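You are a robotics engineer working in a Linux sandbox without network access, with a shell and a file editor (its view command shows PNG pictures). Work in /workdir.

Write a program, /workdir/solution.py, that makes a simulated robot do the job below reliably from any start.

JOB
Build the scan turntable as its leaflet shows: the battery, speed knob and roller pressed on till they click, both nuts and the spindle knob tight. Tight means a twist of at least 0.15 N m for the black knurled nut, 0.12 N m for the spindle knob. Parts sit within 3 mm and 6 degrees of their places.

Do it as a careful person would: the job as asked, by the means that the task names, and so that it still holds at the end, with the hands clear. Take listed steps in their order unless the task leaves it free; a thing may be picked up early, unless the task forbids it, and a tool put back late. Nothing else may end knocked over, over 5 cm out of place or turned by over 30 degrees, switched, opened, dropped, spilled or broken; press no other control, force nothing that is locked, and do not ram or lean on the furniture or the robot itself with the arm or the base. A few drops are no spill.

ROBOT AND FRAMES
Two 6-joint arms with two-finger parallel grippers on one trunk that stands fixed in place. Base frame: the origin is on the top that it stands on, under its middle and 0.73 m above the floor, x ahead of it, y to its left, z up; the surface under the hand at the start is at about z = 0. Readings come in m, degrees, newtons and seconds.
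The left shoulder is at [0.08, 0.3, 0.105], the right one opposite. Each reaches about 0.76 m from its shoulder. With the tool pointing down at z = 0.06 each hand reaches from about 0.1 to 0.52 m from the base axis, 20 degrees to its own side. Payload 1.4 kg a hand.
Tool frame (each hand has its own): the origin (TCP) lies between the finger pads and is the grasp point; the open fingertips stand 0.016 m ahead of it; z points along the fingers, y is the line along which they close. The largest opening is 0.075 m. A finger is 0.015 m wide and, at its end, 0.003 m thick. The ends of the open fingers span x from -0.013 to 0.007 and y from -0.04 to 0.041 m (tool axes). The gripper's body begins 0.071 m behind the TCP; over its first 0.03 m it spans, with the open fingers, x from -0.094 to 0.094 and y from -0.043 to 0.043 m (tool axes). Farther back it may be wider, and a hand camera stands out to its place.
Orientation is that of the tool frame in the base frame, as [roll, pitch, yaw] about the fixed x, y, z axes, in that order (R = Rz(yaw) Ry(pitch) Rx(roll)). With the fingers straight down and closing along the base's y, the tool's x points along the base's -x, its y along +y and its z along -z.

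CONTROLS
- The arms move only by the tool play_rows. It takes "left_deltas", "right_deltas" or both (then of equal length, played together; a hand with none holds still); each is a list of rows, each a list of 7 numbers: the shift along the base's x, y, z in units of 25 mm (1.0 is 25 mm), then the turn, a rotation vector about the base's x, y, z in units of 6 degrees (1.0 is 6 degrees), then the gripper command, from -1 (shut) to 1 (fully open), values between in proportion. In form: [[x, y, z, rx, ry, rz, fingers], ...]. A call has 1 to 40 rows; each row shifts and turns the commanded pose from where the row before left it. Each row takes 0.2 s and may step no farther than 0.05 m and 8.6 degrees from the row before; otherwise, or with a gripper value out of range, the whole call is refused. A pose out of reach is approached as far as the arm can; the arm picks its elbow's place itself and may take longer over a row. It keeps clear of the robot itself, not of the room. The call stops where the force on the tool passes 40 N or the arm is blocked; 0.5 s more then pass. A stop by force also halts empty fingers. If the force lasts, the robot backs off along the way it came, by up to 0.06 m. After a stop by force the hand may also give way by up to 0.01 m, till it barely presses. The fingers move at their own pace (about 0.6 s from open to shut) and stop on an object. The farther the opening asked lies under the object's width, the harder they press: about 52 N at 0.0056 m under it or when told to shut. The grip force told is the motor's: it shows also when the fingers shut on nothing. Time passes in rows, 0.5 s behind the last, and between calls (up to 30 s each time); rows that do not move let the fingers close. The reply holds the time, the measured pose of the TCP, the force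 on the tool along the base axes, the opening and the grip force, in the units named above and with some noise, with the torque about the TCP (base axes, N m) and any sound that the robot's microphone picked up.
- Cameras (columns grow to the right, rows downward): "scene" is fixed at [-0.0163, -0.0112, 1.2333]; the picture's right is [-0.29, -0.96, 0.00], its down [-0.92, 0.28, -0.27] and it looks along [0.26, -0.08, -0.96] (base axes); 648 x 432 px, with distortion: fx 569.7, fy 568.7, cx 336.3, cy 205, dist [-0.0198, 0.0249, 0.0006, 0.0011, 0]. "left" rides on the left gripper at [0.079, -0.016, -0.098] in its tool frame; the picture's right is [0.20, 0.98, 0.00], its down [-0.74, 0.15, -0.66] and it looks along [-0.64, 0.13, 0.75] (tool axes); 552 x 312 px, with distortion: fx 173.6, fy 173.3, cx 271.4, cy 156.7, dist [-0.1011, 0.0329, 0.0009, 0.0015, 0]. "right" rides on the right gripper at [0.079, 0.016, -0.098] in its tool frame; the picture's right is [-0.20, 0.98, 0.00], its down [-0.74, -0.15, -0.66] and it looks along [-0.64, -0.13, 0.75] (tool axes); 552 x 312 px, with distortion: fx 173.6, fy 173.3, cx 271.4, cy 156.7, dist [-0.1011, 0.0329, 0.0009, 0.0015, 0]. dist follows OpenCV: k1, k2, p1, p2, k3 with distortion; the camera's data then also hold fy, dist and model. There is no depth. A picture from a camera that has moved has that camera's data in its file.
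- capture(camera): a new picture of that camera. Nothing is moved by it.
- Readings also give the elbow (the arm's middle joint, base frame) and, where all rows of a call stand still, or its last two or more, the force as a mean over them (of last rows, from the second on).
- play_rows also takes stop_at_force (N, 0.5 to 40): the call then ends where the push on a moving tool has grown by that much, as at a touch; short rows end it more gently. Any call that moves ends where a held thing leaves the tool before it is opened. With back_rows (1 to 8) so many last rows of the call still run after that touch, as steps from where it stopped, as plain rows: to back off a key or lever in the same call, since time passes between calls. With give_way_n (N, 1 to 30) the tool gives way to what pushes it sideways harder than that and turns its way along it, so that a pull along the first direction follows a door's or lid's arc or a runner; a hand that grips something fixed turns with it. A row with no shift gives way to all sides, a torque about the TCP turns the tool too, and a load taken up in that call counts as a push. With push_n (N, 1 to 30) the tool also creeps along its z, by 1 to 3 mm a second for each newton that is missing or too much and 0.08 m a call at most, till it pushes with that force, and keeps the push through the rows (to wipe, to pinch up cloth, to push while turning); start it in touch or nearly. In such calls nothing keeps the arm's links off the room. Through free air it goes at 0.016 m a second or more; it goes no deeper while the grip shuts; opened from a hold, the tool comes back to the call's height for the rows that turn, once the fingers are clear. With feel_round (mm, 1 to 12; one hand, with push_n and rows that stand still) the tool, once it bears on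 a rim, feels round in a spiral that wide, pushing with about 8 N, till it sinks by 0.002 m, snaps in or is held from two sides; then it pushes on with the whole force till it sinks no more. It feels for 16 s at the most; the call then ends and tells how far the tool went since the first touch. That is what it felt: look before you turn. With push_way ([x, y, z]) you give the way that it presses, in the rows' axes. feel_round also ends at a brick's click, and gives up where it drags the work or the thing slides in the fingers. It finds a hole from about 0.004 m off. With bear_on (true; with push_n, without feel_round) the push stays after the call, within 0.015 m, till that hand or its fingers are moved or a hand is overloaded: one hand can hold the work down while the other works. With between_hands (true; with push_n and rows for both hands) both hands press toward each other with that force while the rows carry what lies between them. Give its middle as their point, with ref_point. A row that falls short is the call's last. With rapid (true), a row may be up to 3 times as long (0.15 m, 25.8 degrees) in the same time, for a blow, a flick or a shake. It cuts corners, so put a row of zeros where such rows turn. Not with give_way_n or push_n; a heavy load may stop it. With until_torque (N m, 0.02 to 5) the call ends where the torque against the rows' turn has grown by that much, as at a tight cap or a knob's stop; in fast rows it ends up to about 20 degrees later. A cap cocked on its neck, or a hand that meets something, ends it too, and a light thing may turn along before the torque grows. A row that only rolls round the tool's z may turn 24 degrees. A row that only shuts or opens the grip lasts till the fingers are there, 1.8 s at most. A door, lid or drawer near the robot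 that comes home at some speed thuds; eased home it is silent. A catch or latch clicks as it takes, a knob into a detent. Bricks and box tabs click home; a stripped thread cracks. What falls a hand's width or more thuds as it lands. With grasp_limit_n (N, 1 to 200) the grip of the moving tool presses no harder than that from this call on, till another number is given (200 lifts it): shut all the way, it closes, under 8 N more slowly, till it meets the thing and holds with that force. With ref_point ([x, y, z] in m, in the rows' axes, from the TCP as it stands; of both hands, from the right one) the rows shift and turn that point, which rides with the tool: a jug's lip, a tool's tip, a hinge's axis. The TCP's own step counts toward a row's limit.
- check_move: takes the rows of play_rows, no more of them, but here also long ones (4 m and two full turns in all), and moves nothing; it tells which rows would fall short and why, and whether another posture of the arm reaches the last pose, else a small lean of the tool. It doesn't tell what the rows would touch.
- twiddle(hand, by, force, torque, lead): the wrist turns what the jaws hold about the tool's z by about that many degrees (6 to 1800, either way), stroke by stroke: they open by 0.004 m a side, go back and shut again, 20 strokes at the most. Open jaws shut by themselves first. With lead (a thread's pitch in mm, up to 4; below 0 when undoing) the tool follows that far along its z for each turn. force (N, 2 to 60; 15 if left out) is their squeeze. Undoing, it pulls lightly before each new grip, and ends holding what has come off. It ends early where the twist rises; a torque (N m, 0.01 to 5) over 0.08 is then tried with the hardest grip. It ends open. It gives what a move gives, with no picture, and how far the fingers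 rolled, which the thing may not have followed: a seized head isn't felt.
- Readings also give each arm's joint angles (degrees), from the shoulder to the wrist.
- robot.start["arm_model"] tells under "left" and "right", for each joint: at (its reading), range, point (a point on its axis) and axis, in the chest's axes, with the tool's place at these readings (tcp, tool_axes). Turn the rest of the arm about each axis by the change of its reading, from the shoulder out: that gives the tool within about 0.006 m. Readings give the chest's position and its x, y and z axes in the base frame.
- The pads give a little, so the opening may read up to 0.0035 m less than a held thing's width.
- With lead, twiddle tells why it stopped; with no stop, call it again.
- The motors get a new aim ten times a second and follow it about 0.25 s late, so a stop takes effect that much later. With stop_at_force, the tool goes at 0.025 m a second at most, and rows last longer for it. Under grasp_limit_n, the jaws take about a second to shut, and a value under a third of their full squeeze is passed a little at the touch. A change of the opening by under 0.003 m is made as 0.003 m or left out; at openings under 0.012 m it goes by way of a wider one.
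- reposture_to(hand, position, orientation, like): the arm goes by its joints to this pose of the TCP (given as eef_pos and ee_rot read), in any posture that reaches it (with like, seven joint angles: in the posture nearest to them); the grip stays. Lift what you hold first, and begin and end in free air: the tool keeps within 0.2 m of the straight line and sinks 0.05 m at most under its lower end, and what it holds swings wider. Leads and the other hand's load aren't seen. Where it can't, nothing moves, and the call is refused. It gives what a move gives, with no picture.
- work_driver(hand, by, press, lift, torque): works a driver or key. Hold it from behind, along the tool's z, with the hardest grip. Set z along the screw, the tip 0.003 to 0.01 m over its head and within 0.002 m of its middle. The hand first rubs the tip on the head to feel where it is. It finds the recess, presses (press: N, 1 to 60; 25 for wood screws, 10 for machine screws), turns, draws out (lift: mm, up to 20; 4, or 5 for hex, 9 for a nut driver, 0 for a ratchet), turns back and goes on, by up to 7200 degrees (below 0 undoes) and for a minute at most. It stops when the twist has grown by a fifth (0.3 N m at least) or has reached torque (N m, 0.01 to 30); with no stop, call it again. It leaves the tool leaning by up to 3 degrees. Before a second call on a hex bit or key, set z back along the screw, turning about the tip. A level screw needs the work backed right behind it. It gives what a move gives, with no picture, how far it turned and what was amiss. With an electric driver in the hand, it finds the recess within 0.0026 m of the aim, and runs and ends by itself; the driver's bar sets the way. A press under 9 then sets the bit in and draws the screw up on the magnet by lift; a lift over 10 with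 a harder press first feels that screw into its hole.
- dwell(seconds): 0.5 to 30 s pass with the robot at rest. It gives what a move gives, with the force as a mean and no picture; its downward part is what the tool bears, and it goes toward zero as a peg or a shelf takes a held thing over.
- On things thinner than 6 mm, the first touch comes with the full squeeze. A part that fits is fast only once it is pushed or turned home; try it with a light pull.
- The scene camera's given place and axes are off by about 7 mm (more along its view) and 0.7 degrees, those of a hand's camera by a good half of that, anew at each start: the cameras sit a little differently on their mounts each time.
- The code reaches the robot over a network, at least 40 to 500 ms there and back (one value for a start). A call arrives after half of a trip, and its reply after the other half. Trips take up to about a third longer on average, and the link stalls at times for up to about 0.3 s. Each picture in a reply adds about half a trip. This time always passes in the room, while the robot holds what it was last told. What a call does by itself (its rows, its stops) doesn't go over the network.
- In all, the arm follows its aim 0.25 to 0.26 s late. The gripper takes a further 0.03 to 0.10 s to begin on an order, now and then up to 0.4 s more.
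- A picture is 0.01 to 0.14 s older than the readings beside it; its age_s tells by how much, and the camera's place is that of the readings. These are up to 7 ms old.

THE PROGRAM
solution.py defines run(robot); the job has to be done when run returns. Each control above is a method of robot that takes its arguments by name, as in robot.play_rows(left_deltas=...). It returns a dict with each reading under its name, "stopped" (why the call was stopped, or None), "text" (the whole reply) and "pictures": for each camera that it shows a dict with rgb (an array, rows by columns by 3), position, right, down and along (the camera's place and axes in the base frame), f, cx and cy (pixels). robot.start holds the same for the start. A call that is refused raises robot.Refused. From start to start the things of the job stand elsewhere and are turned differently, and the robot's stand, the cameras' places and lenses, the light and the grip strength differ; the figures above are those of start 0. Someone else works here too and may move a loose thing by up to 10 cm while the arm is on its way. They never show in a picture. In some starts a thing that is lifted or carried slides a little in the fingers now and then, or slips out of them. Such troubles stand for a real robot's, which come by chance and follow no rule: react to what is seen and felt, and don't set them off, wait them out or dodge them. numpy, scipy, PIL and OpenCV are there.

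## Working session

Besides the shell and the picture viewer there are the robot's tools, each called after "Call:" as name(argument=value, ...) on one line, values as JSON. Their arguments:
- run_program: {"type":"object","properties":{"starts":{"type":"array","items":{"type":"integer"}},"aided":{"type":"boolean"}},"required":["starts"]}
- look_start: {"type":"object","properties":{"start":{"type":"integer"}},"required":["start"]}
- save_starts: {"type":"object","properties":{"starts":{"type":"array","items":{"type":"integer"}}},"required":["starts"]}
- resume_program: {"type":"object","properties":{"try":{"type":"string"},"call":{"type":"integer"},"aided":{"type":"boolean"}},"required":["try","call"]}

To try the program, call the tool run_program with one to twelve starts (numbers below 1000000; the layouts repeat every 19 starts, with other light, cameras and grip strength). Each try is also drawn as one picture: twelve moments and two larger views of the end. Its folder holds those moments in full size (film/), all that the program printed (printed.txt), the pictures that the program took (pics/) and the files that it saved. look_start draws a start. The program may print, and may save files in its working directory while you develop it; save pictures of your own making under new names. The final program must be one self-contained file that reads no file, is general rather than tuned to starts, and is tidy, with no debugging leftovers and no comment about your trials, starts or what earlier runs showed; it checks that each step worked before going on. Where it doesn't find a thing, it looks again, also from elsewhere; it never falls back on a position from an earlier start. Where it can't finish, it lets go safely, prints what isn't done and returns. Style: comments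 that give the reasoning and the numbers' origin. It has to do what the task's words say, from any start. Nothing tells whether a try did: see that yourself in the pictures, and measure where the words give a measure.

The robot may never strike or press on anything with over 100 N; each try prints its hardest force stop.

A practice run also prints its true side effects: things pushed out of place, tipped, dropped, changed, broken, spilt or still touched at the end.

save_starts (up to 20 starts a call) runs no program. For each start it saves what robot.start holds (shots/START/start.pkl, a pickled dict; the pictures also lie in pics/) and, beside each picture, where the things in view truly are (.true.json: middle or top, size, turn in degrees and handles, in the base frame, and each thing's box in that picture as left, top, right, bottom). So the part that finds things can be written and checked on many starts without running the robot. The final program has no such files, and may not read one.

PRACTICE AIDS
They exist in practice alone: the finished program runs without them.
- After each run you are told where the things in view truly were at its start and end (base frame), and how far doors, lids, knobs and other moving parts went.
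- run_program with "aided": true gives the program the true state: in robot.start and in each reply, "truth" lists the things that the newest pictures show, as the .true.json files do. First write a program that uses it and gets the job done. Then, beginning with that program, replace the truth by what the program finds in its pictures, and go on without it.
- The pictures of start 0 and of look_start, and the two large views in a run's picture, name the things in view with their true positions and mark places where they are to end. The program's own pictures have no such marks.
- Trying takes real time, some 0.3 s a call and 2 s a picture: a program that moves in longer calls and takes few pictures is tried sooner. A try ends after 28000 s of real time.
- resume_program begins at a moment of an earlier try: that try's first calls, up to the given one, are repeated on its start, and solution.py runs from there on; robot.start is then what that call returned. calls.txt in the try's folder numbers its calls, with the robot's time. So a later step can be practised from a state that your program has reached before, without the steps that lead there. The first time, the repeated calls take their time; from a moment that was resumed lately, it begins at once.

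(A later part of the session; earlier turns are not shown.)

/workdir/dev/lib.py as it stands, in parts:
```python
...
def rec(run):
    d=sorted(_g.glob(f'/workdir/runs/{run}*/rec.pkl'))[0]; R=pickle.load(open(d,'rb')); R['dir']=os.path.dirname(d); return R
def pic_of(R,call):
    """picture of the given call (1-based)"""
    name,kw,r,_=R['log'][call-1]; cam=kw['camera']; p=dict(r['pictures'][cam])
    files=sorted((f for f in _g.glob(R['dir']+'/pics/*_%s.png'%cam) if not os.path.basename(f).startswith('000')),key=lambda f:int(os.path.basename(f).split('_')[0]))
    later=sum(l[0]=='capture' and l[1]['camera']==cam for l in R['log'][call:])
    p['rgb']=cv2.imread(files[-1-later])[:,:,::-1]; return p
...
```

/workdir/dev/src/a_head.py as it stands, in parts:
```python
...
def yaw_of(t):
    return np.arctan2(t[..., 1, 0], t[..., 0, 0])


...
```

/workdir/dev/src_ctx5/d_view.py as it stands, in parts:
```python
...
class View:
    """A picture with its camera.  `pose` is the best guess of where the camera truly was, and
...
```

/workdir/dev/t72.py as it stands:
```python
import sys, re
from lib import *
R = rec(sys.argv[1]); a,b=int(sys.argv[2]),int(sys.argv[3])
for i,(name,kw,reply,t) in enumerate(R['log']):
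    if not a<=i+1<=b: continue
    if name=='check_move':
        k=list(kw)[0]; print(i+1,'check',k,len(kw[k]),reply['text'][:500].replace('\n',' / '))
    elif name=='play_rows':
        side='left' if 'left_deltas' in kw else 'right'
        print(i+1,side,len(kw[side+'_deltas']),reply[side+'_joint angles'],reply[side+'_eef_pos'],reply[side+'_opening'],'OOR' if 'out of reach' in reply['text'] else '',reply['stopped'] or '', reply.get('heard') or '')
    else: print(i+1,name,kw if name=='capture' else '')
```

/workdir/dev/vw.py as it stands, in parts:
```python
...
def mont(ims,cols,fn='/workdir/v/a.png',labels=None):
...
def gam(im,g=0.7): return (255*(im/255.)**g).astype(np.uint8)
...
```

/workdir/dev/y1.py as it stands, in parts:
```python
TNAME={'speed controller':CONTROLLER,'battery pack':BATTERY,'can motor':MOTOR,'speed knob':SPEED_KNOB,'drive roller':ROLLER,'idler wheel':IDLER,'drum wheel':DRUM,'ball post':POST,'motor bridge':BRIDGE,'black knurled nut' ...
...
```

```bash
cd /workdir/dev; sed -n 40,128p src/a_head.py; python sh.py 031_start30 461 700 move stroke land setback inspect peck | cut -c1-200 | head -70; python - <<'EOF'
from lib import *
for run in '031_start30','031_start37':
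    R=rec(run)
    for n in R['notes']:
        if n['tag']=='setback' and 'cannot reach' in n['text']:
            print(run,n['call'],[l.strip() for l in n['tb'].split('\n') if l.strip().startswith('File')][-5:])
EOF
```

```text
    """Rotation about the x, y or z axis (0, 1, 2)."""
    return turn(np.asarray(angle, float)[..., None] * np.eye(3)[axis])


def pose(position=(0, 0, 0), rotation=np.eye(3)):
    position = np.asarray(position, float)
    out = np.zeros(np.broadcast_shapes(position.shape[:-1], rotation.shape[:-2]) + (4, 4))
    out[..., :3, :3], out[..., :3, 3], out[..., 3, 3] = rotation, position, 1
    return out


def standing(x, y, yaw=0.0, z=0.0):
    """Pose of an upright thing."""
    return pose(np.stack(np.broadcast_arrays(x, y, z), -1), about(2, yaw))


def inverse(t):
    back = np.swapaxes(t[..., :3, :3], -1, -2)
    return pose(-(back @ t[..., :3, 3:])[..., 0], back)


def carry(t, points):
    """Points (n x 3) taken through a pose, or through each pose of a stack."""
    return points @ np.swapaxes(t[..., :3, :3], -1, -2) + t[..., None, :3, 3]


def shifted(t, shift):
    return pose(t[..., :3, 3] + shift, t[..., :3, :3])


def raised(t, height):
    return shifted(t, np.asarray(height)[..., None] * UP)


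def nudged(t, step):
    """The pose shifted by step[:3] and turned about its own origin by step[3:]."""
    return pose(t[..., :3, 3] + step[..., :3], turn(step[..., 3:]) @ t[..., :3, :3])


def gap(a, b):
    """The step that nudges pose b into pose a."""
    spin = turn_vector(a[..., :3, :3] @ np.swapaxes(b[..., :3, :3], -1, -2))
    return np.concatenate([a[..., :3, 3] - b[..., :3, 3], spin], -1)


def yaw_of(t):
    return np.arctan2(t[..., 1, 0], t[..., 0, 0])


def levelled(t, z=0.0):
    """The upright pose at this height that is nearest to a pose."""
    return standing(*t[:2, 3], yaw_of(t), z)


def lean_of(t):
    """Angle between a pose's z axis and the vertical."""
    return np.arccos(np.clip(t[..., 2, 2], -1, 1))


def wrapped(angle, period=2 * np.pi):
    return (angle + period / 2) % period - period / 2


def length(v):
    return np.linalg.norm(v, axis=-1)


def unit(v):
    return v / (length(v)[..., None] + 1e-12)


def lever(arm):
    """Matrix that turns a step about one point into the same step about a point `arm` from it."""
    out = np.eye(6)
    out[:3, 3:] = np.cross(np.eye(3), arm).T
    return out


def spread(shift, spin, axes=np.eye(3), arm=np.zeros(3)):
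    """Covariance of a step, from the standard deviations of a shift along and a turn about these
    axes; the step is taken about a point `arm` from the middle of that turn."""
    root = lever(arm) @ np.kron(np.eye(2), axes) * np.r_[np.broadcast_to(shift, 3), np.broadcast_to(spin, 3)]
    return root @ root.T


def from_line(points, start, end):
    """Distances of points from the straight piece between two others."""
    off, run = points - start[..., None, :], (end - start)[..., None, :]
    return length(off - np.clip((off * run).sum(-1) / (run * run).sum(-1), 0, 1)[..., None] * run)
464 move nut left 3.1 None tilt 24 [ 192.9 -193.7   -0.6]
468 land {'miss': array([-0.,  0., -0.]), 'drift': array([-0.,  0., -0.]), 'bend': array(1.2)}
469 land {'miss': array([-0., -0.,  0.]), 'drift': array([-0.,  0., -0.]), 'bend': array(1.1)}
478 peck [0. 0.] [-1.8 -1.3 77.1] h 77.1 [ 3.6 -2.6  0.1]
479 peck [0. 0.] [-0.3  0.8 81.7] h 81.7 [ 0.5 -0.4 -0.4]
480 peck [5.6 3.3] [ 7.2  4.2 73.2] h 73.2 [ 4.3 -3.   5.2]
481 peck [ 0.2 -0.3] [-0.9 -0.7 74.2] h 75.2 [ 2.4 -1.5  5.7]
482 peck [ 1.7 -2.5] [ 2.2 -2.8 77.1] h 80.0 [ 2.2 -2.   6.5]
483 peck [ 0.3 -0.1] [-1.3 -1.1 74.1] h 75.0 [-0.7 -0.1  3.6]
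484 peck [ 1.4 -2.3] [ 1.6 -1.7 77.1] h 79.9 [ 1.3 -1.7  6.9]
485 peck [0.  0.4] [-0.1 -0.5 74. ] h 74.9 [ 1.1 -2.5  4.1]
486 peck [ 2.9 -3.9] [ 2.7 -3.1 76.8] h 79.7 [ 1.8 -0.4  6.3]
487 peck [-0.   0.8] [-0.9 -0.6 75.9] h 77.1 [0.8 0.6 1.8]
488 peck [0.1 0.7] [-0.3 -0.5 74.3] h 74.9 [ 4.2 -2.9  5.1]
496 peck [0. 0.] [ 0.4 -0.3 83.3] h 83.3 [-1.2  1.2 -0.8]
497 peck [5.6 3.3] [ 4.1  1.7 77.2] h 77.2 [-2.3  1.1  5.1]
498 peck [-0.2  0.1] [-0.3 -0.5 74.3] h 74.1 [ 0.9 -1.9  9.3]
501 stroke None T 0.02 r -49 [-2.5  0.7  5.8] [-1.7 -0.7  4.6] w 20.3
504 land {'miss': array([ 0., -0., -0.]), 'drift': array([ 0., -0., -0.]), 'bend': array(0.5)}
505 land {'miss': array([-0.,  0., -0.]), 'drift': array([ 0., -0., -0.]), 'bend': array(0.6)}
506 land {'miss': array([ 0.,  0., -0.]), 'drift': array([ 0., -0., -0.]), 'bend': array(0.5)}
509 stroke None T -0.04 r -50 [ 2.  -1.5  9.1] [-1.3 -0.3  2.6] w 20.6
511 setback the left arm cannot reach there
517 inspect 0.87/0.87 103 [ 0.5 -0.1 -0.1] [ 0.  -0.6 -0. ]
521 setback the left arm cannot reach there
527 inspect 0.88/0.87 103 [ 0.6 -0.2 -0.2] [-0.1 -0.4  0. ]
531 setback the left arm cannot reach there
537 inspect 0.88/0.88 103 [ 0.6 -0.2 -0.1] [-0.7 -0.8  0. ]
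541 setback the left arm cannot reach there
547 inspect 0.87/0.88 104 [ 0.7 -0.2 -0.2] [-0.5 -0.4  0. ]
551 setback the left arm cannot reach there
031_start30 511 ['File "solution.py", line 1069, in land', 'File "solution.py", line 1064, in dip', 'File "solution.py", line 1021, in slide', 'File "solution.py", line 1010, in follow', 'File "solution.py", line 1002, in attempt']
031_start30 521 ['File "solution.py", line 1069, in land', 'File "solution.py", line 1064, in dip', 'File "solution.py", line 1021, in slide', 'File "solution.py", line 1010, in follow', 'File "solution.py", line 1002, in attempt']
031_start30 531 ['File "solution.py", line 1069, in land', 'File "solution.py", line 1064, in dip', 'File "solution.py", line 1021, in slide', 'File "solution.py", line 1010, in follow', 'File "solution.py", line 1002, in attempt']
031_start30 541 ['File "solution.py", line 1069, in land', 'File "solution.py", line 1064, in dip', 'File "solution.py", line 1021, in slide', 'File "solution.py", line 1010, in follow', 'File "solution.py", line 1002, in attempt']
031_start30 551 ['File "solution.py", line 1069, in land', 'File "solution.py", line 1064, in dip', 'File "solution.py", line 1021, in slide', 'File "solution.py", line 1010, in follow', 'File "solution.py", line 1002, in attempt']
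031_start37 761 ['File "solution.py", line 1069, in land', 'File "solution.py", line 1064, in dip', 'File "solution.py", line 1021, in slide', 'File "solution.py", line 1010, in follow', 'File "solution.py", line 1002, in attempt']
031_start37 773 ['File "solution.py", line 1069, in land', 'File "solution.py", line 1064, in dip', 'File "solution.py", line 1021, in slide', 'File "solution.py", line 1010, in follow', 'File "solution.py", line 1002, in attempt']
031_start37 785 ['File "solution.py", line 1069, in land', 'File "solution.py", line 1064, in dip', 'File "solution.py", line 1021, in slide', 'File "solution.py", line 1010, in follow', 'File "solution.py", line 1002, in attempt']
031_start37 797 ['File "solution.py", line 1069, in land', 'File "solution.py", line 1064, in dip', 'File "solution.py", line 1021, in slide', 'File "solution.py", line 1010, in follow', 'File "solution.py", line 1002, in attempt']
```

```bash
cd /workdir/dev; python t72.py 031_start25 62 100 | cut -c1-200; python sh.py 031_start25 62 130 move stock low held setback ident | cut -c1-330; cat t49.py; cat sv.py
```

```text
62 capture {'camera': 'left'}
63 left 28 [-69.7, -10.7, 0.0, 75.6, 80.1, 90.0, 0.2] [0.1533, 0.5526, 0.3008] 0.0568   
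64 capture {'camera': 'scene'}
65 check right_deltas 19 every row is in reach
66 right 29 [63.7, 32.5, 0.0, 69.8, 76.9, 77.9, -83.7] [0.2497, 0.0665, 0.0883] 0.0479   
67 capture {'camera': 'right'}
68 capture {'camera': 'right'}
69 right 6 [64.0, 32.8, 0.0, 78.8, 70.7, 77.7, -91.4] [0.2438, 0.0596, 0.0465] 0.0479   
70 right 7 [64.0, 33.9, 0.0, 81.7, 66.8, 77.6, -91.6] [0.244, 0.0612, 0.0271] 0.0479   
71 right 7 [63.9, 34.5, 0.0, 80.8, 66.9, 77.6, -91.4] [0.246, 0.0638, 0.0263] 0.0479   
72 capture {'camera': 'right'}
73 capture {'camera': 'right'}
74 right 1 [64.0, 34.5, 0.0, 81.0, 66.7, 77.6, -91.5] [0.2456, 0.0637, 0.0258] 0.0292   
75 right 4 [63.9, 34.4, 0.0, 79.1, 69.7, 77.6, -92.0] [0.2448, 0.0611, 0.0343] 0.0292   
76 capture {'camera': 'right'}
77 capture {'camera': 'right'}
78 right 14 [35.2, 23.7, 0.0, 69.8, 81.4, 80.0, -50.6] [0.3636, -0.0915, 0.1463] 0.0  stopped in row 14 (right hand): the held thing left the tool; the commanded pose is now the measured one 
79 right 1 [35.3, 23.8, 0.0, 69.8, 81.4, 80.0, -50.6] [0.3633, -0.0907, 0.1461] 0.0   
80 right 1 [35.3, 23.8, 0.0, 69.8, 81.4, 80.0, -50.6] [0.3634, -0.0909, 0.1461] 0.0099   
81 right 5 [35.4, 25.4, 0.0, 62.4, 87.2, 79.9, -50.7] [0.3632, -0.0899, 0.1675] 0.0099   
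82 right 22 [-70.0, -9.8, 0.0, 74.5, 80.5, 90.0, 0.1] [0.1534, -0.5555, 0.3018] 0.0099   
83 capture {'camera': 'scene'}
84 check right_deltas 13 every row is in reach
85 right 26 [35.2, 19.7, 0.0, 90.2, 51.8, 110.2, -89.3] [0.4655, -0.1345, 0.1224] 0.0099   
86 capture {'camera': 'right'}
87 check left_deltas 8 every row is in reach
88 right 26 [-69.8, -10.4, 0.0, 75.4, 79.7, 89.9, 0.0] [0.1542, -0.5553, 0.3007] 0.0099   
89 left 15 [-6.8, -3.6, 0.0, 113.1, 45.9, 70.5, -33.4] [0.3817, 0.3052, 0.1108] 0.0568   
90 capture {'camera': 'left'}
91 check left_deltas 4 every row is in reach
92 left 8 [-0.2, 30.2, 0.0, 66.5, 63.7, 93.0, 13.0] [0.5035, 0.3007, 0.123] 0.0568   
93 capture {'camera': 'left'}
94 check right_deltas 9 every row is in reach
95 left 16 [-69.4, -10.5, 0.0, 76.4, 78.9, 90.4, 0.8] [0.1559, 0.5564, 0.2977] 0.0568   
96 right 19 [65.6, -17.7, 0.0, 118.9, 62.6, 101.3, 36.2] [0.1593, -0.0978, 0.1251] 0.0099   
97 capture {'camera': 'right'}
98 check right_deltas 7 every row is in reach
99 right 12 [18.3, 15.8, 0.0, 92.0, 69.3, 124.9, 54.5] [0.394, -0.2587, 0.1094] 0.0099   
100 capture {'camera': 'right'}
64 stock bri85(436,258) idl81(556,300) rol98(197,-53) rol42(251,507) rol39(237,504) mot30(242,562) bat62(244,70) peg94(513,-92) peg95(316,-338) pos79(442,-323) pos49(98,-99) pla86(455,-210) dru94(286,197) Skn86(171,178) pos53(327,549) pos41(296,481) nut89(165,-349) mot87(155,258) Skn3(475,467) nut86(188,-108) kno93(333,340) peg9
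65 move battery right 0.6 None tilt 12 [244.4  69.6  -0. ]
68 ident ttery 0.62 > ttery s1.69 m0.93 [240.4  71.   -0.8] d [-4.   1.3 -0.8]
73 low 0.84 [241.9  70.1  -0.9] lean 0.0 d [ 1.5 -0.9 -0.1] [ 0.1  0.1 -0. ]
77 held 0.89/0.89 [241.1  68.5   7.9] lean 0.9 d [-1.7  0.9  0.1] [0.1 0.4 0.1] w 29.2
78 setback stopped in row 14 (right hand): the held thing left the tool; the commanded pose is now the measured one
83 stock bri85(436,258) idl81(556,300) rol98(197,-53) rol42(251,507) rol39(237,504) mot30(242,562) pos79(442,-323) pos53(327,549) pos41(296,481) nut89(165,-349) mot87(155,258) Skn3(475,467) kno93(333,340) kno29(607,472) pla87(455,-210) dru94(286,197) Skn86(171,178) peg95(513,-92) peg95(316,-338) nut86(188,-108) peg91(282,-101) p
86 ident atter 0.87 > atter s1.73 m0.96 [ 455.2 -210.1   -0.2] d [ 0.4 -0.3 -0.2]
86 ident r peg 0.95 > r peg s1.82 m0.95 [514.4 -92.1  -0.8] d [ 1.1 -0.3 -0.8]
90 ident ridge 0.85 > ridge s1.93 m0.91 [436.6 256.2  -2. ] d [ 0.8 -2.1 -2. ]
93 ident idler 0.81 > idler s1.89 m0.96 [555.4 299.8  -0.4] d [-0.2 -0.2 -0.4]
97 ident oller 0.98 > oller s2.06 m0.99 [197.5 -51.6  -1.1] d [ 0.6  1.8 -1.1]
97 ident nut 0.86 > nut s2.00 m0.97 [ 187.  -106.2   -1.1] d [-1.2  1.3 -1.1]
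97 ident r peg 0.91 > r peg s1.91 m0.91 [282.8 -98.7   0.2] d [1.1 2.  0.2]
100 ident  post 0.79 >  post s1.80 m0.90 [ 445.3 -330.9   -2. ] d [ 3.6 -8.1 -2. ]
100 ident atter 1.96 > atter s1.69 m0.91 [ 454.  -212.5   -0.6] d [-1.2 -2.5 -0.4]
103 ident nut 0.89 > nut s2.01 m0.98 [ 163.5 -349.7   -0. ] d [-1.7 -1.1 -0. ]
107 ident motor 0.87 > motor s1.70 m0.84 [153.4 257.7  -2.2] d [-1.3 -0.2 -2.2]
107 ident  knob 0.86 >  knob s1.98 m1.00 [169.  179.4   0.6] d [-1.9  0.9  0.6]
111 ident  knob 0.93 >  knob s2.07 m1.00 [333.4 342.7  -0.7] d [ 0.   2.7 -0.7]
115 ident atter 1.91 > atter s1.68 m0.92 [ 455.3 -209.4   -0.2] d [1.3 3.1 0.5]
120 ident drum 0.94 > drum s1.94 m0.93 [283.4 196.   -0.6] d [-2.7 -1.5 -0.6]
120 ident  knob 2.00 >  knob s1.49 m0.99 [165.8 173.7  -2.2] d [-3.2 -5.6 -2.8]
123 ident motor 1.84 > motor s1.72 m0.73 [154.7 260.1  -1.3] d [1.3 2.3 1. ]
123 ident drum 1.93 > drum s1.98 m0.93 [286.2 197.3  -0.7] d [ 2.8  1.4 -0.1]
123 ident  knob 1.99 >  knob s2.00 m0.98 [169.3 178.6   0.8] d [3.5 4.9 3. ]
127 ident r peg 0.95 > r peg s1.94 m0.92 [ 317.1 -339.9   -1.2] d [ 0.7 -2.  -1.2]
127 ident  post 0.77 >  post s1.60 m0.85 [ 241.7 -300.    -1.5] d [-1.2 -2.2 -1.5]
130 ident oller 1.99 > oller s2.03 m0.99 [193.6 -52.3  -0.9] d [-4.  -0.7  0.2]
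130 ident nut 1.97 > nut s1.77 m0.98 [ 184.2 -107.6    0.9] d [-2.8 -1.4  2. ]
130 ident r peg 1.91 > r peg s1.75 m0.88 [280.6 -99.1  -1. ] d [-2.2 -0.4 -1.3]
"""true grip (centre in the tool frame) along each hold"""
from lib import *
np.set_printoptions(precision=1)
exec(open('y1.py').readline()); KIND={k.name:k for k in KINDS}
for run in sys.argv[1:]:
    R=rec(run); line=''
    for n in R['notes']:
        if n['tag']=='move':
            if line: print(line)
            line='%s %d %s t%.0f'%(run[-2:],n['call'],n['kind'][-5:],180-np.degrees(lean_of(n['grip']))); first=None
        if n['tag'] in('low','held'):
            k=KIND[n['kind']]; T=n['tool']; tr=[t for t in R['log'][n['call']-1][2].get('truth',[]) if TNAME.get(t['name']) is k]
            if not tr: line+=' | -'; continue
            t=min(tr,key=lambda t:length(np.array(t['centre'])-T[:3,3])); c=carry(inverse(T),np.array([t['centre']]))[0]*1e3
            if length(c)>40: line+=' | -'; continue
            if n['tag']=='low': first=c; continue
            if first is None: first=c
            line+=' | %s %d°'%(np.round(c-first).astype(int).tolist(),t['tilt'])
    print(line.replace(', ',','))
"""sv.py RUN call call ... : the pictures of these calls with their fits drawn in -> v/a.png"""
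from lib import *
KIND={k.name:k for k in (s.kind for s in STEPS)}; KIND['base']=BASE
def tile(R,c,half=62,sc=3,draw=True):
    v=View(pic_of(R,c)); N=[n for n in R['notes'] if n['call']==c and 'cam' in n]; items=[]
    if not N: return cv2.resize(gam(v.rgb.astype(np.uint8))[::-1,::-1],(2*half*sc,half*sc))
    v.pose=N[0]['cam']
    for p in hand_pieces(N[0]['w']): v.blank(carry(N[0]['tool'],p),1)
    for n in N:
        if n['tag']!='base': items.insert(0,(KIND[n['kind']],n['pose']))
        else: items.append((Assembly(Thing(KIND[k],p) for k,p in n['fitted']),n['pose']))
    im=overlay(v,items,sc,None,flip=False) if draw else cv2.resize(gam(v.rgb.astype(np.uint8)),None,fx=sc,fy=sc,interpolation=cv2.INTER_CUBIC)
    u=(v.project(items[0][1][None,:3,3]+UP*.008)[0]*sc).astype(int); h=half*sc
    im=cv2.copyMakeBorder(im,h,h,h,h,0); return im[max(u[1],0):u[1]+2*h,max(u[0],0):u[0]+2*h][::-1,::-1]
if __name__=='__main__':
    R=rec(sys.argv[1]); C=sys.argv[2:]
    mont([tile(R,abs(int(c)),draw=int(c)>0) for c in C],4,labels=C)
```

```bash
cd /workdir/dev; python t72.py 031_start28 346 366 | cut -c1-200; python sh.py 031_start28 346 375 move stock low held setback ident | cut -c1-330; ls ../runs/031_start25 ../runs/031_start25/film
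```

```text
346 capture {'camera': 'right'}
347 right 32 [-69.9, -10.1, 0.0, 74.6, 79.8, 90.1, -0.2] [0.1535, -0.5567, 0.3039] 0.0286   
348 capture {'camera': 'scene'}
349 check left_deltas 11 every row is in reach
350 left 14 [13.3, -14.3, 0.0, 125.2, 62.6, 89.2, -3.6] [0.2436, 0.2566, 0.0857] 0.0449   
351 capture {'camera': 'left'}
352 left 7 [13.3, -11.3, 0.0, 134.6, 50.8, 89.7, -6.4] [0.2427, 0.2607, 0.036] 0.0449   
353 left 7 [13.4, -9.6, 0.0, 137.5, 46.2, 89.7, -6.3] [0.2434, 0.2604, 0.0187] 0.0449   
354 capture {'camera': 'left'}
355 left 1 [13.4, -9.6, 0.0, 137.5, 46.2, 89.7, -6.3] [0.2433, 0.2605, 0.0185] 0.025   
356 left 4 [13.1, -10.9, 0.0, 135.1, 50.0, 89.7, -6.2] [0.2431, 0.2614, 0.0328] 0.0252   
357 capture {'camera': 'left'}
358 left 16 [13.1, -11.4, 0.0, 134.3, 51.3, 89.7, -6.1] [0.2428, 0.2614, 0.0377] 0.0  stopped in row 1 (left hand): the held thing left the tool; the commanded pose is now the measured one 
359 left 1 [13.1, -11.4, 0.0, 134.3, 51.2, 89.7, -6.1] [0.2429, 0.2611, 0.0374] 0.0   
360 left 1 [13.1, -11.4, 0.0, 134.4, 51.2, 89.7, -6.1] [0.2429, 0.2612, 0.0374] 0.0101   
361 left 6 [13.1, -13.5, 0.0, 129.0, 58.5, 89.7, -6.2] [0.243, 0.2611, 0.0669] 0.0101   
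362 left 15 [-69.9, -9.8, 0.0, 75.2, 80.0, 90.8, -0.1] [0.1514, 0.5573, 0.2991] 0.0101   
363 capture {'camera': 'scene'}
364 check left_deltas 11 every row is in reach
365 left 14 [12.6, -14.2, 0.0, 124.9, 62.7, 89.1, -4.4] [0.2452, 0.2592, 0.0868] 0.0441   
366 capture {'camera': 'left'}
348 stock dru25(485,489) Skn195(200,-140) Skn37(711,424) Skn43(476,414) nut198(260,100) kno41(660,422) Skn53(35,-220) kno37(389,457) rol43(238,514) nut64(301,423) nut192(500,-156) kno53(390,431) rol52(251,454) nut50(329,499) nut67(25,-331) nut49(654,-450) peg92(387,-173) peg177(217,-232) bri85(244,262) pla89(544,-352) peg192(260
349 move bridge left 3.6 None tilt 6 [243.7 261.8  -0. ]
351 ident ridge 0.85 > ridge s2.00 m0.96 [243.4 263.4  -1.2] d [-0.4  1.6 -1.2]
354 low 0.95 [243.3 263.3  -0.8] lean 0.3 d [-0.1 -0.   0.5] [0.1 0.1 0.1]
357 held 0.89/0.44 [242.8 263.8  13.2] lean 0.5 d [-0.5  0.3 -0.1] [ 0.2 -0.1 -0.9] w 25.2
358 setback stopped in row 1 (left hand): the held thing left the tool; the commanded pose is now the measured one
363 stock dru25(485,489) Skn195(200,-140) Skn37(711,424) Skn43(476,414) nut198(260,100) kno41(660,422) Skn53(35,-220) kno37(389,457) rol43(238,514) nut64(301,423) nut192(500,-156) kno53(390,431) rol52(251,454) nut50(329,499) nut67(25,-331) nut49(654,-450) peg92(387,-173) peg177(217,-232) peg192(260,-377) bri84(245,264) pla89(544
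364 move bridge left 4.7 None tilt 6 [245.5 263.5  -0. ]
366 ident ridge 0.84 > ridge s1.99 m0.95 [243.4 263.4  -1.4] d [-2.1 -0.1 -1.4]
369 low 0.92 [243.2 263.2  -0.8] lean 0.3 d [-0.2 -0.3  0.6] [0.1 0.1 0. ]
372 held 0.91/0.91 [243.1 262.8  13.4] lean 0.9 d [-0.4  0.2  0.2] [ 0.1  0.5 -0. ] w 25.0
../runs/031_start25:
calls.txt
ck_40.pkl
ck_62.pkl
film
film.png
pics
printed.txt
rec.pkl
solution.py

../runs/031_start25/film:
00_0s.png
01_55s.png
02_97s.png
03_136s.png
04_190s.png
05_256s.png
06_323s.png
07_452s.png
08_625s.png
09_770s.png
10_879s.png
11_1009s.png
```

```bash
cd /workdir/runs; grep -l -E "left the tool|slipped" */printed.txt | while read f; do echo $f $(grep -c -E "left the tool|slipped" $f); done; cd ../dev; python - <<'EOF'
from lib import *
R=rec('031_start25')
for c in (77,83):
    for t in R['log'][c-1][2]['truth']:
        if 'batt' in t['name'] or 'base' in t['name'] or 'platter' in t['name']: print(c,{k:v for k,v in t.items() if k!='box'})
print([ (i+1,round(l[3],1), l[2].get('time_s')) for i,l in enumerate(R['log'][73:80],73)])
print(R['log'][77][2]['text'])
v=[View(pic_of(R,c)).rgb for c in (64,83,86)]
mont([cv2.resize(gam(v[0].astype(np.uint8))[60:260,200:500],None,fx=2.5,fy=2.5),cv2.resize(gam(v[1].astype(np.uint8))[60:260,200:500],None,fx=2.5,fy=2.5),cv2.resize(gam(v[2].astype(np.uint8))[::-1,::-1][60:260,130:430],None,fx=2.5,fy=2.5)],2)
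EOF
```

```text
024_start7/printed.txt 1
027_start0/printed.txt 1
027_start5/printed.txt 1
031_start25/printed.txt 1
031_start28/printed.txt 1
77 {'name': 'turntable base', 'centre': [0.403, 0.0, 0.048], 'size': [0.25, 0.14, 0.097], 'yaw': 88.0, 'tilt': 0, 'foot_top_z': [0.0, 0.097]}
77 {'name': 'scan platter', 'centre': [0.453, -0.21, 0.011], 'size': [0.128, 0.128, 0.022], 'yaw': -89.0, 'tilt': 0, 'foot_top_z': [0.0, 0.022]}
77 {'name': 'battery pack', 'centre': [0.242, 0.069, 0.018], 'size': [0.052, 0.03, 0.02], 'yaw': -22.0, 'tilt': 1, 'foot_top_z': [0.008, 0.028]}
83 {'name': 'turntable base', 'centre': [0.403, 0.0, 0.048], 'size': [0.25, 0.14, 0.097], 'yaw': 88.0, 'tilt': 0, 'foot_top_z': [0.0, 0.097]}
83 {'name': 'scan platter', 'centre': [0.453, -0.21, 0.011], 'size': [0.128, 0.128, 0.022], 'yaw': -89.0, 'tilt': 0, 'foot_top_z': [0.0, 0.022]}
83 {'name': 'battery pack', 'centre': [0.502, -0.146, 0.026], 'size': [0.052, 0.03, 0.02], 'yaw': 40.0, 'tilt': 90, 'foot_top_z': [0.0, 0.052]}
[(74, 0.4, 189.5), (75, 0.9, 190.9), (76, 0.4, None), (77, 0.4, None), (78, 1.6, 194.8), (79, 0.3, 195.6), (80, 0.6, 196.6)]
time_s: 194.8
left_eef_pos: [0.1528, 0.5519, 0.2998]
left_ee_rot: [-179.9, 34.9, -110.0]
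left_wrist_force: [0.4, 0.6, 0.0]
left_ft_torque: [-0.02, 0.01, -0.01]
left_opening: 0.0568
left_grip_force: 0.0
left_joint angles: [-69.8, -10.8, 0.0, 75.8, 80.1, 90.0, 0.2]
left_elbow: [0.0499, 0.272, 0.3639]
right_eef_pos: [0.3636, -0.0915, 0.1463]
right_ee_rot: [177.6, 10.9, -94.0]
right_wrist_force: [1.4, 1.4, 1.4]
right_ft_torque: [0.02, -0.03, 0.02]
right_opening: 0.0
right_grip_force: 29.5
right_joint angles: [35.2, 23.7, 0.0, 69.8, 81.4, 80.0, -50.6]
right_elbow: [0.1632, -0.2271, 0.347]
right joints allow a turn about the tool's z of: [180.0, -60.0]
chest position: [-0.0001, -0.0002, 0.1049]
chest axes: [[1.0, 0.0, 0.0], [0.0, 1.0, 0.0], [0.0, 0.0, 1.0]]
stopped in row 14 (right hand): the held thing left the tool; the commanded pose is now the measured one
```

View /workdir/v/a.png

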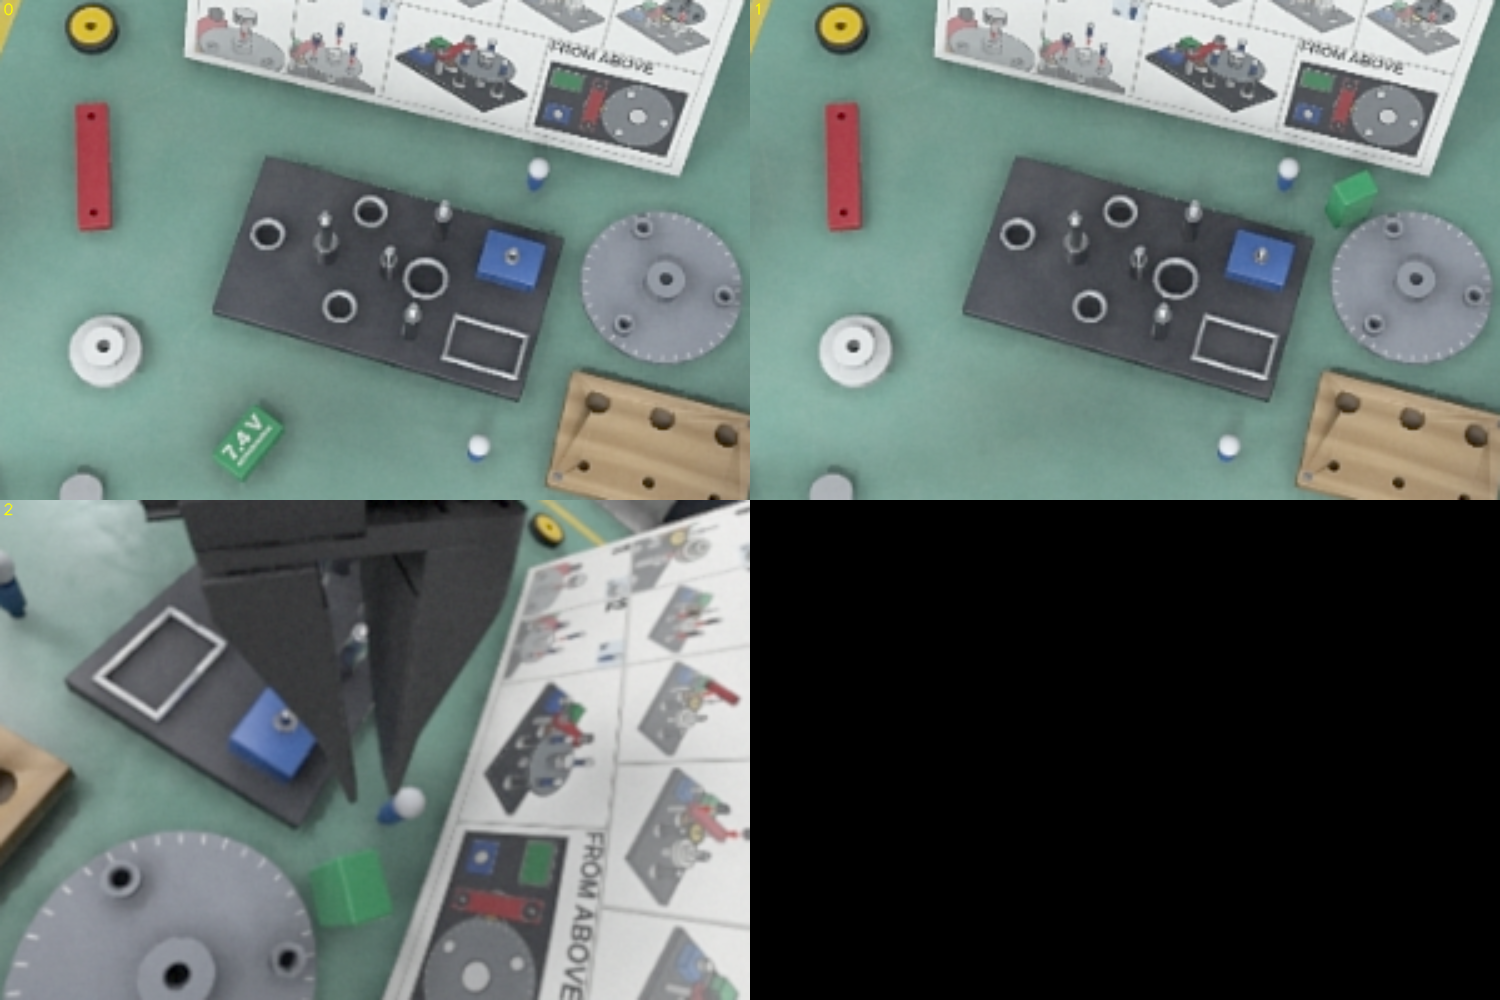

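```bash
cd /workdir/dev; cat > t73.py <<'EOF'
from lib import *
np.set_printoptions(precision=3)
for run in sys.argv[1:]:
    R=rec(run); L=R['log']
    for n in R['notes']:
        if n['tag']=='setback' and ('left the tool' in n['text'] or 'slipped' in n['text']):
            c=n['call']; mv=[m for m in R['notes'] if m['tag']=='move' and m['call']<=c][-1]; side=mv['arm']
            print(run,c,mv['kind'],side,'move at',mv['call'],n['text'][:60],'from',mv['pose'][:3,3])
            for i in range(max(mv['call'],c-6),c):
                name,kw,r,_=L[i]
                if name=='play_rows': print('   ',i+1,len(kw[list(kw)[0]]),'rows t',r['time_s'],r[side+'_eef_pos'],r[side+'_opening'],r[side+'_wrist_force'],r.get('heard'))
            exec(open('y1.py').readline())
            for i in range(c,min(len(L),c+12)):
                if L[i][0]=='capture' and L[i][1]['camera']=='scene':
                    print('   after',[(t['centre'],t['tilt']) for t in L[i][2].get('truth',[]) if getattr(TNAME.get(t['name']),'name','')==mv['kind']]); break
EOF
python t73.py 024_start7 027_start0 027_start5 031_start25 031_start28; python sh.py 031_start29 829 900 move peck sink inspect setback held stock| cut -c1-260 | head -40
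```

```text
024_start7 903 nut right move at 751 stopped in row 1 (right hand): the held thing left the tool; from [ 0.23  -0.147 -0.001]
    898 1 rows t 2265.0 [0.3579, -0.0399, 0.086] 0.0207 [-0.4, -0.6, 0.6] None
    899 31 rows t 2272.1 [0.3786, -0.0578, 0.0826] 0.0352 [0.3, -3.7, -0.5] None
    900 2 rows t 2273.4 [0.379, -0.0502, 0.0835] 0.0345 [3.4, -3.6, -0.1] None
    901 1 rows t 2274.4 [0.3784, -0.0495, 0.0838] 0.0341 [6.9, -2.8, 0.1] None
    902 1 rows t 2275.5 [0.3779, -0.0481, 0.084] 0.0339 [6.8, -2.1, 1.2] None
    903 1 rows t 2277.0 [0.3496, -0.0308, 0.095] 0.0295 [-0.9, 0.3, -0.6] None
   after [([0.377, -0.054, 0.076], 0)]
027_start0 709 spindle knob right move at 687 stopped in row 4 (right hand): the held thing left the tool; from [ 0.271 -0.201  0.   ]
    704 6 rows t 1568.8 [0.4081, -0.2762, 0.1201] 0.0316 [0.7, 0.2, 9.8] None
    705 14 rows t 1572.2 [0.41, -0.2747, 0.1201] 0.0316 [0.1, 1.4, 8.8] None
    706 2 rows t 1573.3 [0.41, -0.274, 0.1208] 0.0316 [2.2, 1.4, 2.2] None
    707 31 rows t 1580.4 [0.4085, -0.2737, 0.1232] 0.0496 [-1.7, 0.5, -0.1] None
    708 1 rows t 1581.5 [0.4095, -0.2741, 0.1236] 0.0315 [-0.4, -1.2, 0.5] None
    709 5 rows t 1583.2 [0.4005, -0.2758, 0.1253] 0.0 [-0.5, -0.8, 0.1] None
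027_start5 712 spindle knob right move at 681 stopped in row 1 (right hand): the held thing left the tool; from [0.204 0.07  0.004]
    707 14 rows t 1444.9 [0.4127, -0.0821, 0.1211] 0.032 [-2.5, -1.9, 5.0] None
    708 2 rows t 1445.9 [0.4127, -0.0819, 0.1227] 0.032 [1.3, 2.5, 2.0] None
    709 31 rows t 1453.0 [0.4198, -0.089, 0.1276] 0.0499 [1.2, 1.3, 1.3] None
    710 1 rows t 1454.0 [0.4149, -0.0853, 0.1255] 0.0499 [-3.7, -2.7, -1.5] None
    711 1 rows t 1454.8 [0.4154, -0.086, 0.1255] 0.0499 [0.5, 0.1, 0.3] None
    712 1 rows t 1455.8 [0.4139, -0.0876, 0.1299] 0.0 [0.5, 1.4, 1.0] None
031_start25 78 battery right move at 65 stopped in row 14 (right hand): the held thing left the tool from [ 0.244  0.07  -0.   ]
    74 1 rows t 189.5 [0.2456, 0.0637, 0.0258] 0.0292 [0.3, 0.3, 3.2] None
    75 4 rows t 190.9 [0.2448, 0.0611, 0.0343] 0.0292 [-0.5, -0.8, -1.4] None
    78 14 rows t 194.8 [0.3636, -0.0915, 0.1463] 0.0 [1.4, 1.4, 1.4] None
   after [([0.502, -0.146, 0.026], 90)]
031_start28 358 bridge left move at 349 stopped in row 1 (left hand): the held thing left the tool;  from [ 0.244  0.262 -0.   ]
    353 7 rows t 673.0 [0.2434, 0.2604, 0.0187] 0.0449 [0.9, 1.2, 0.7] None
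    355 1 rows t 674.3 [0.2433, 0.2605, 0.0185] 0.025 [0.9, -0.7, 3.3] None
    356 4 rows t 675.7 [0.2431, 0.2614, 0.0328] 0.0252 [0.4, 0.0, -1.7] None
    358 16 rows t 676.4 [0.2428, 0.2614, 0.0377] 0.0 [0.7, 0.2, -1.6] None
   after [([0.243, 0.261, 0.005], 0)]
829 inspect 0.84/0.91 76 [ 3.1  0.9 -3.7] [-1.2 -1.5  0.1]
831 stock rol42(250,460) kno0(454,405) Skn0(598,135) rol40(249,401) nut61(303,370) rol45(717,273) Skn0(474,361) rol46(237,461) dru26(485,438) Skn28(713,373) kno38(389,378) nut54(313,443) peg183(194,-349) clutter 
832 move marker peg right 1.7 None tilt 10 [ 194.1 -349.4   -0.8]
843 held 0.92/0.92 [ 194.9 -352.8   13.3] lean 0.1 d [-0.7 -0.1  0.5] [ 0.   0.2 -0.1] w 14.3
847 held 0.84/0.78 [ 407.3 -194.3   89.9] lean 0.5 d [0.  0.2 0.3] [ 0.2 -0.1  0. ] w 14.3
848 peck [0. 0.] [ 1.2 -0.3 83.5] h 83.5 [1.1 0.4 0.8]
849 peck [ 0.1 -0.1] [ 0.8 -1.  77.6] h 77.6 [ 2.3 -0.6  4.6]
850 sink [-0.6  2.  77. ] h 76.9 up 7.0 [ 1.2 -0.2  4. ] 1
851 sink [-0.8  2.8 77. ] h 77.0 up 7.6 [ 1.9 -0.8  2.8] 2
852 sink [-0.6  3.1 77.2] h 77.2 up 7.8 [ 2.4 -0.6  3.4] 3
856 inspect 0.47/0.73 80 [ 0.4  2.3 -6.1] [0.  4.9 0. ]
859 inspect 0.26/0.55 85 [  6.3 -11.7  -0.7] [ 8.4 -1.5  0.1]
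862 inspect 0.35/0.68 73 [ -3.4 -17.3  -7.7] [ 1.1  4.4 -0.1]
862 setback the marker peg does not sit in its place
867 stock rol42(250,460) kno0(454,405) Skn0(598,135) rol40(249,401) nut61(303,370) rol45(717,273) Skn0(474,361) rol46(237,461) dru26(485,438) Skn28(713,373) kno38(389,378) nut54(313,443) peg50(404,-214) clutter 
```

```bash
cd /workdir/dev; python sh.py 031_start29 790 870 move base held peck sink inspect | cut -c1-200; python sv.py 031_start29 845 847 -847 856 -856 859 -859 -862; python - <<'EOF'
from lib import *
R=rec('031_start29')
for c in (829,845,847,856,859,862,867):
    print(c,[(t['name'][-5:],t['centre'],t['tilt'],t['yaw']) for t in R['log'][c-1][2].get('truth',[]) if 'peg' in t['name'] or 'platter' in t['name']])
for n in R['notes']:
    if n['tag']=='base' and n['call']>780:
        for k,p in n['fitted']:
            if k=='platter': print(n['call'],'platter yaw in base %.1f'%np.degrees(yaw_of(p)),'world %.1f'%np.degrees(yaw_of(n['pose']@p)),(n['pose']@p)[:3,3]*1e3)
EOF
```

```text
796 held 0.90/0.90 [249.7 -36.8  14.2] lean 0.7 d [0.7 0.3 0.5] [-0.1 -0.   0. ] w 14.2
798 base 0.83 1261 [405.4 -97.8  -0.7] [  0.   -0.2 -89.9]
800 held 0.88/0.88 [ 444.7 -126.    86.8] lean 1.1 d [-0.2 -0.   0.4] [ 0.1  0.2 -0.1] w 14.2
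800 base 0.76 1288 [405.5 -97.6   0.5] [  0.1  -0.1 -89.9]
801 peck [0. 0.] [-1.1 -1.5 84.8] h 84.9 [0.9 0.2 1. ]
802 peck [0.1 0. ] [ 2.1  1.3 72.1] h 72.1 [2.3 0.8 0.8]
803 sink [ 3.1  1.5 70.3] h 70.3 up 11.7 [0.8 1.  9.1] 0
807 base 0.80 1138 [404.9 -98.   -0.1] [  0.   -0.1 -89.9]
807 inspect 0.81/0.81 93 [-0.4 -0.6  2.6] [-0.1 -0.8 -0.2]
810 move marker peg right 1.0 None tilt 12 [ 275.7 -165.7   -0.9]
818 held 0.92/0.92 [ 277.4 -166.5   14.2] lean 0.7 d [1.2 0.1 0.5] [-0.2 -0.3  0.2] w 14.2
820 base 0.81 1508 [405.3 -97.8  -0.4] [  0.2   0.1 -89.9]
822 held 0.93/0.93 [ 362.8 -127.3   91.9] lean 0.4 d [ 0.1  0.  -0.2] [-0.1  0.  -0. ] w 14.2
822 base 0.81 1386 [405.9 -96.8   0.1] [  0.3   0.  -89.9]
823 peck [0. 0.] [ 0.8 -0.2 86.3] h 86.3 [3.1 1.  1.6]
824 peck [0. 0.] [ 1.6 -1.1 73.1] h 73.1 [1.3 1.5 1.9]
825 sink [ 1.7 -0.7 70.8] h 70.8 up 8.8 [1.5 1.6 9.1] 0
829 base 0.76 1489 [405.4 -97.2  -0.4] [  0.1   0.  -89.8]
829 inspect 0.84/0.91 76 [ 3.1  0.9 -3.7] [-1.2 -1.5  0.1]
832 move marker peg right 1.7 None tilt 10 [ 194.1 -349.4   -0.8]
843 held 0.92/0.92 [ 194.9 -352.8   13.3] lean 0.1 d [-0.7 -0.1  0.5] [ 0.   0.2 -0.1] w 14.3
845 base 0.72 682 [404.2 -94.5   0.6] [  0.1  -0.  -89.8]
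847 held 0.84/0.78 [ 407.3 -194.3   89.9] lean 0.5 d [0.  0.2 0.3] [ 0.2 -0.1  0. ] w 14.3
847 base 0.75 636 [405.4 -94.4   0.7] [ -0.1  -0.3 -89.6]
848 peck [0. 0.] [ 1.2 -0.3 83.5] h 83.5 [1.1 0.4 0.8]
849 peck [ 0.1 -0.1] [ 0.8 -1.  77.6] h 77.6 [ 2.3 -0.6  4.6]
850 sink [-0.6  2.  77. ] h 76.9 up 7.0 [ 1.2 -0.2  4. ] 1
851 sink [-0.8  2.8 77. ] h 77.0 up 7.6 [ 1.9 -0.8  2.8] 2
852 sink [-0.6  3.1 77.2] h 77.2 up 7.8 [ 2.4 -0.6  3.4] 3
856 base 0.76 742 [405.3 -96.2   0.2] [ -0.   -0.1 -89.3]
856 inspect 0.47/0.73 80 [ 0.4  2.3 -6.1] [0.  4.9 0. ]
859 base 0.78 1636 [405.4 -96.4  -0.5] [ -0.   -0.2 -89.5]
859 inspect 0.26/0.55 85 [  6.3 -11.7  -0.7] [ 8.4 -1.5  0.1]
862 base 0.82 1413 [404.7 -96.4  -0.7] [ -0.2  -0.1 -89.5]
862 inspect 0.35/0.68 73 [ -3.4 -17.3  -7.7] [ 1.1  4.4 -0.1]
829 [('atter', [0.406, -0.147, 0.077], 0, 32.0), ('r peg', [0.364, -0.125, 0.094], 0, -60.0), ('r peg', [0.447, -0.121, 0.094], 0, -49.0), ('r peg', [0.195, -0.346, 0.022], 0, 170.0)]
845 [('atter', [0.406, -0.147, 0.077], 0, 32.0), ('r peg', [0.364, -0.125, 0.094], 0, -60.0), ('r peg', [0.447, -0.121, 0.094], 0, -49.0), ('r peg', [0.411, -0.196, 0.135], 0, 127.0)]
847 [('atter', [0.406, -0.147, 0.077], 0, 32.0), ('r peg', [0.364, -0.125, 0.094], 0, -60.0), ('r peg', [0.447, -0.121, 0.094], 0, -49.0), ('r peg', [0.408, -0.193, 0.114], 0, 127.0)]
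856 [('atter', [0.406, -0.146, 0.077], 0, 34.0), ('r peg', [0.363, -0.125, 0.094], 0, -59.0), ('r peg', [0.446, -0.12, 0.094], 0, -47.0), ('r peg', [0.429, -0.233, 0.007], 87, -80.0)]
859 [('atter', [0.406, -0.146, 0.077], 0, 34.0), ('r peg', [0.363, -0.125, 0.094], 0, -59.0), ('r peg', [0.446, -0.12, 0.094], 0, -47.0), ('r peg', [0.429, -0.233, 0.007], 87, -80.0)]
862 [('atter', [0.406, -0.146, 0.077], 0, 34.0), ('r peg', [0.363, -0.125, 0.094], 0, -59.0), ('r peg', [0.446, -0.12, 0.094], 0, -47.0), ('r peg', [0.429, -0.233, 0.007], 87, -80.0)]
867 [('atter', [0.406, -0.146, 0.077], 0, 34.0), ('r peg', [0.363, -0.125, 0.094], 0, -59.0), ('r peg', [0.446, -0.12, 0.094], 0, -47.0), ('r peg', [0.429, -0.233, 0.007], 87, -80.0)]
798 platter yaw in base 120.0 world 30.1 [ 405.3  -149.67   65.41]
800 platter yaw in base 120.2 world 30.3 [ 405.25 -149.53   66.44]
807 platter yaw in base 120.4 world 30.4 [ 404.64 -149.76   65.93]
820 platter yaw in base 120.0 world 30.1 [ 405.36 -149.57   65.48]
822 platter yaw in base 120.0 world 30.0 [ 405.7  -148.64   65.97]
829 platter yaw in base 120.1 world 30.3 [ 405.38 -148.86   65.57]
845 platter yaw in base 122.5 world 32.7 [ 404.31 -146.45   66.54]
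847 platter yaw in base 121.8 world 32.3 [ 405.67 -146.23   66.91]
856 platter yaw in base 121.8 world 32.5 [ 405.9  -148.33   66.32]
859 platter yaw in base 122.6 world 33.0 [ 405.62 -148.25   65.69]
862 platter yaw in base 123.7 world 34.2 [ 405.02 -148.14   65.5 ]
```

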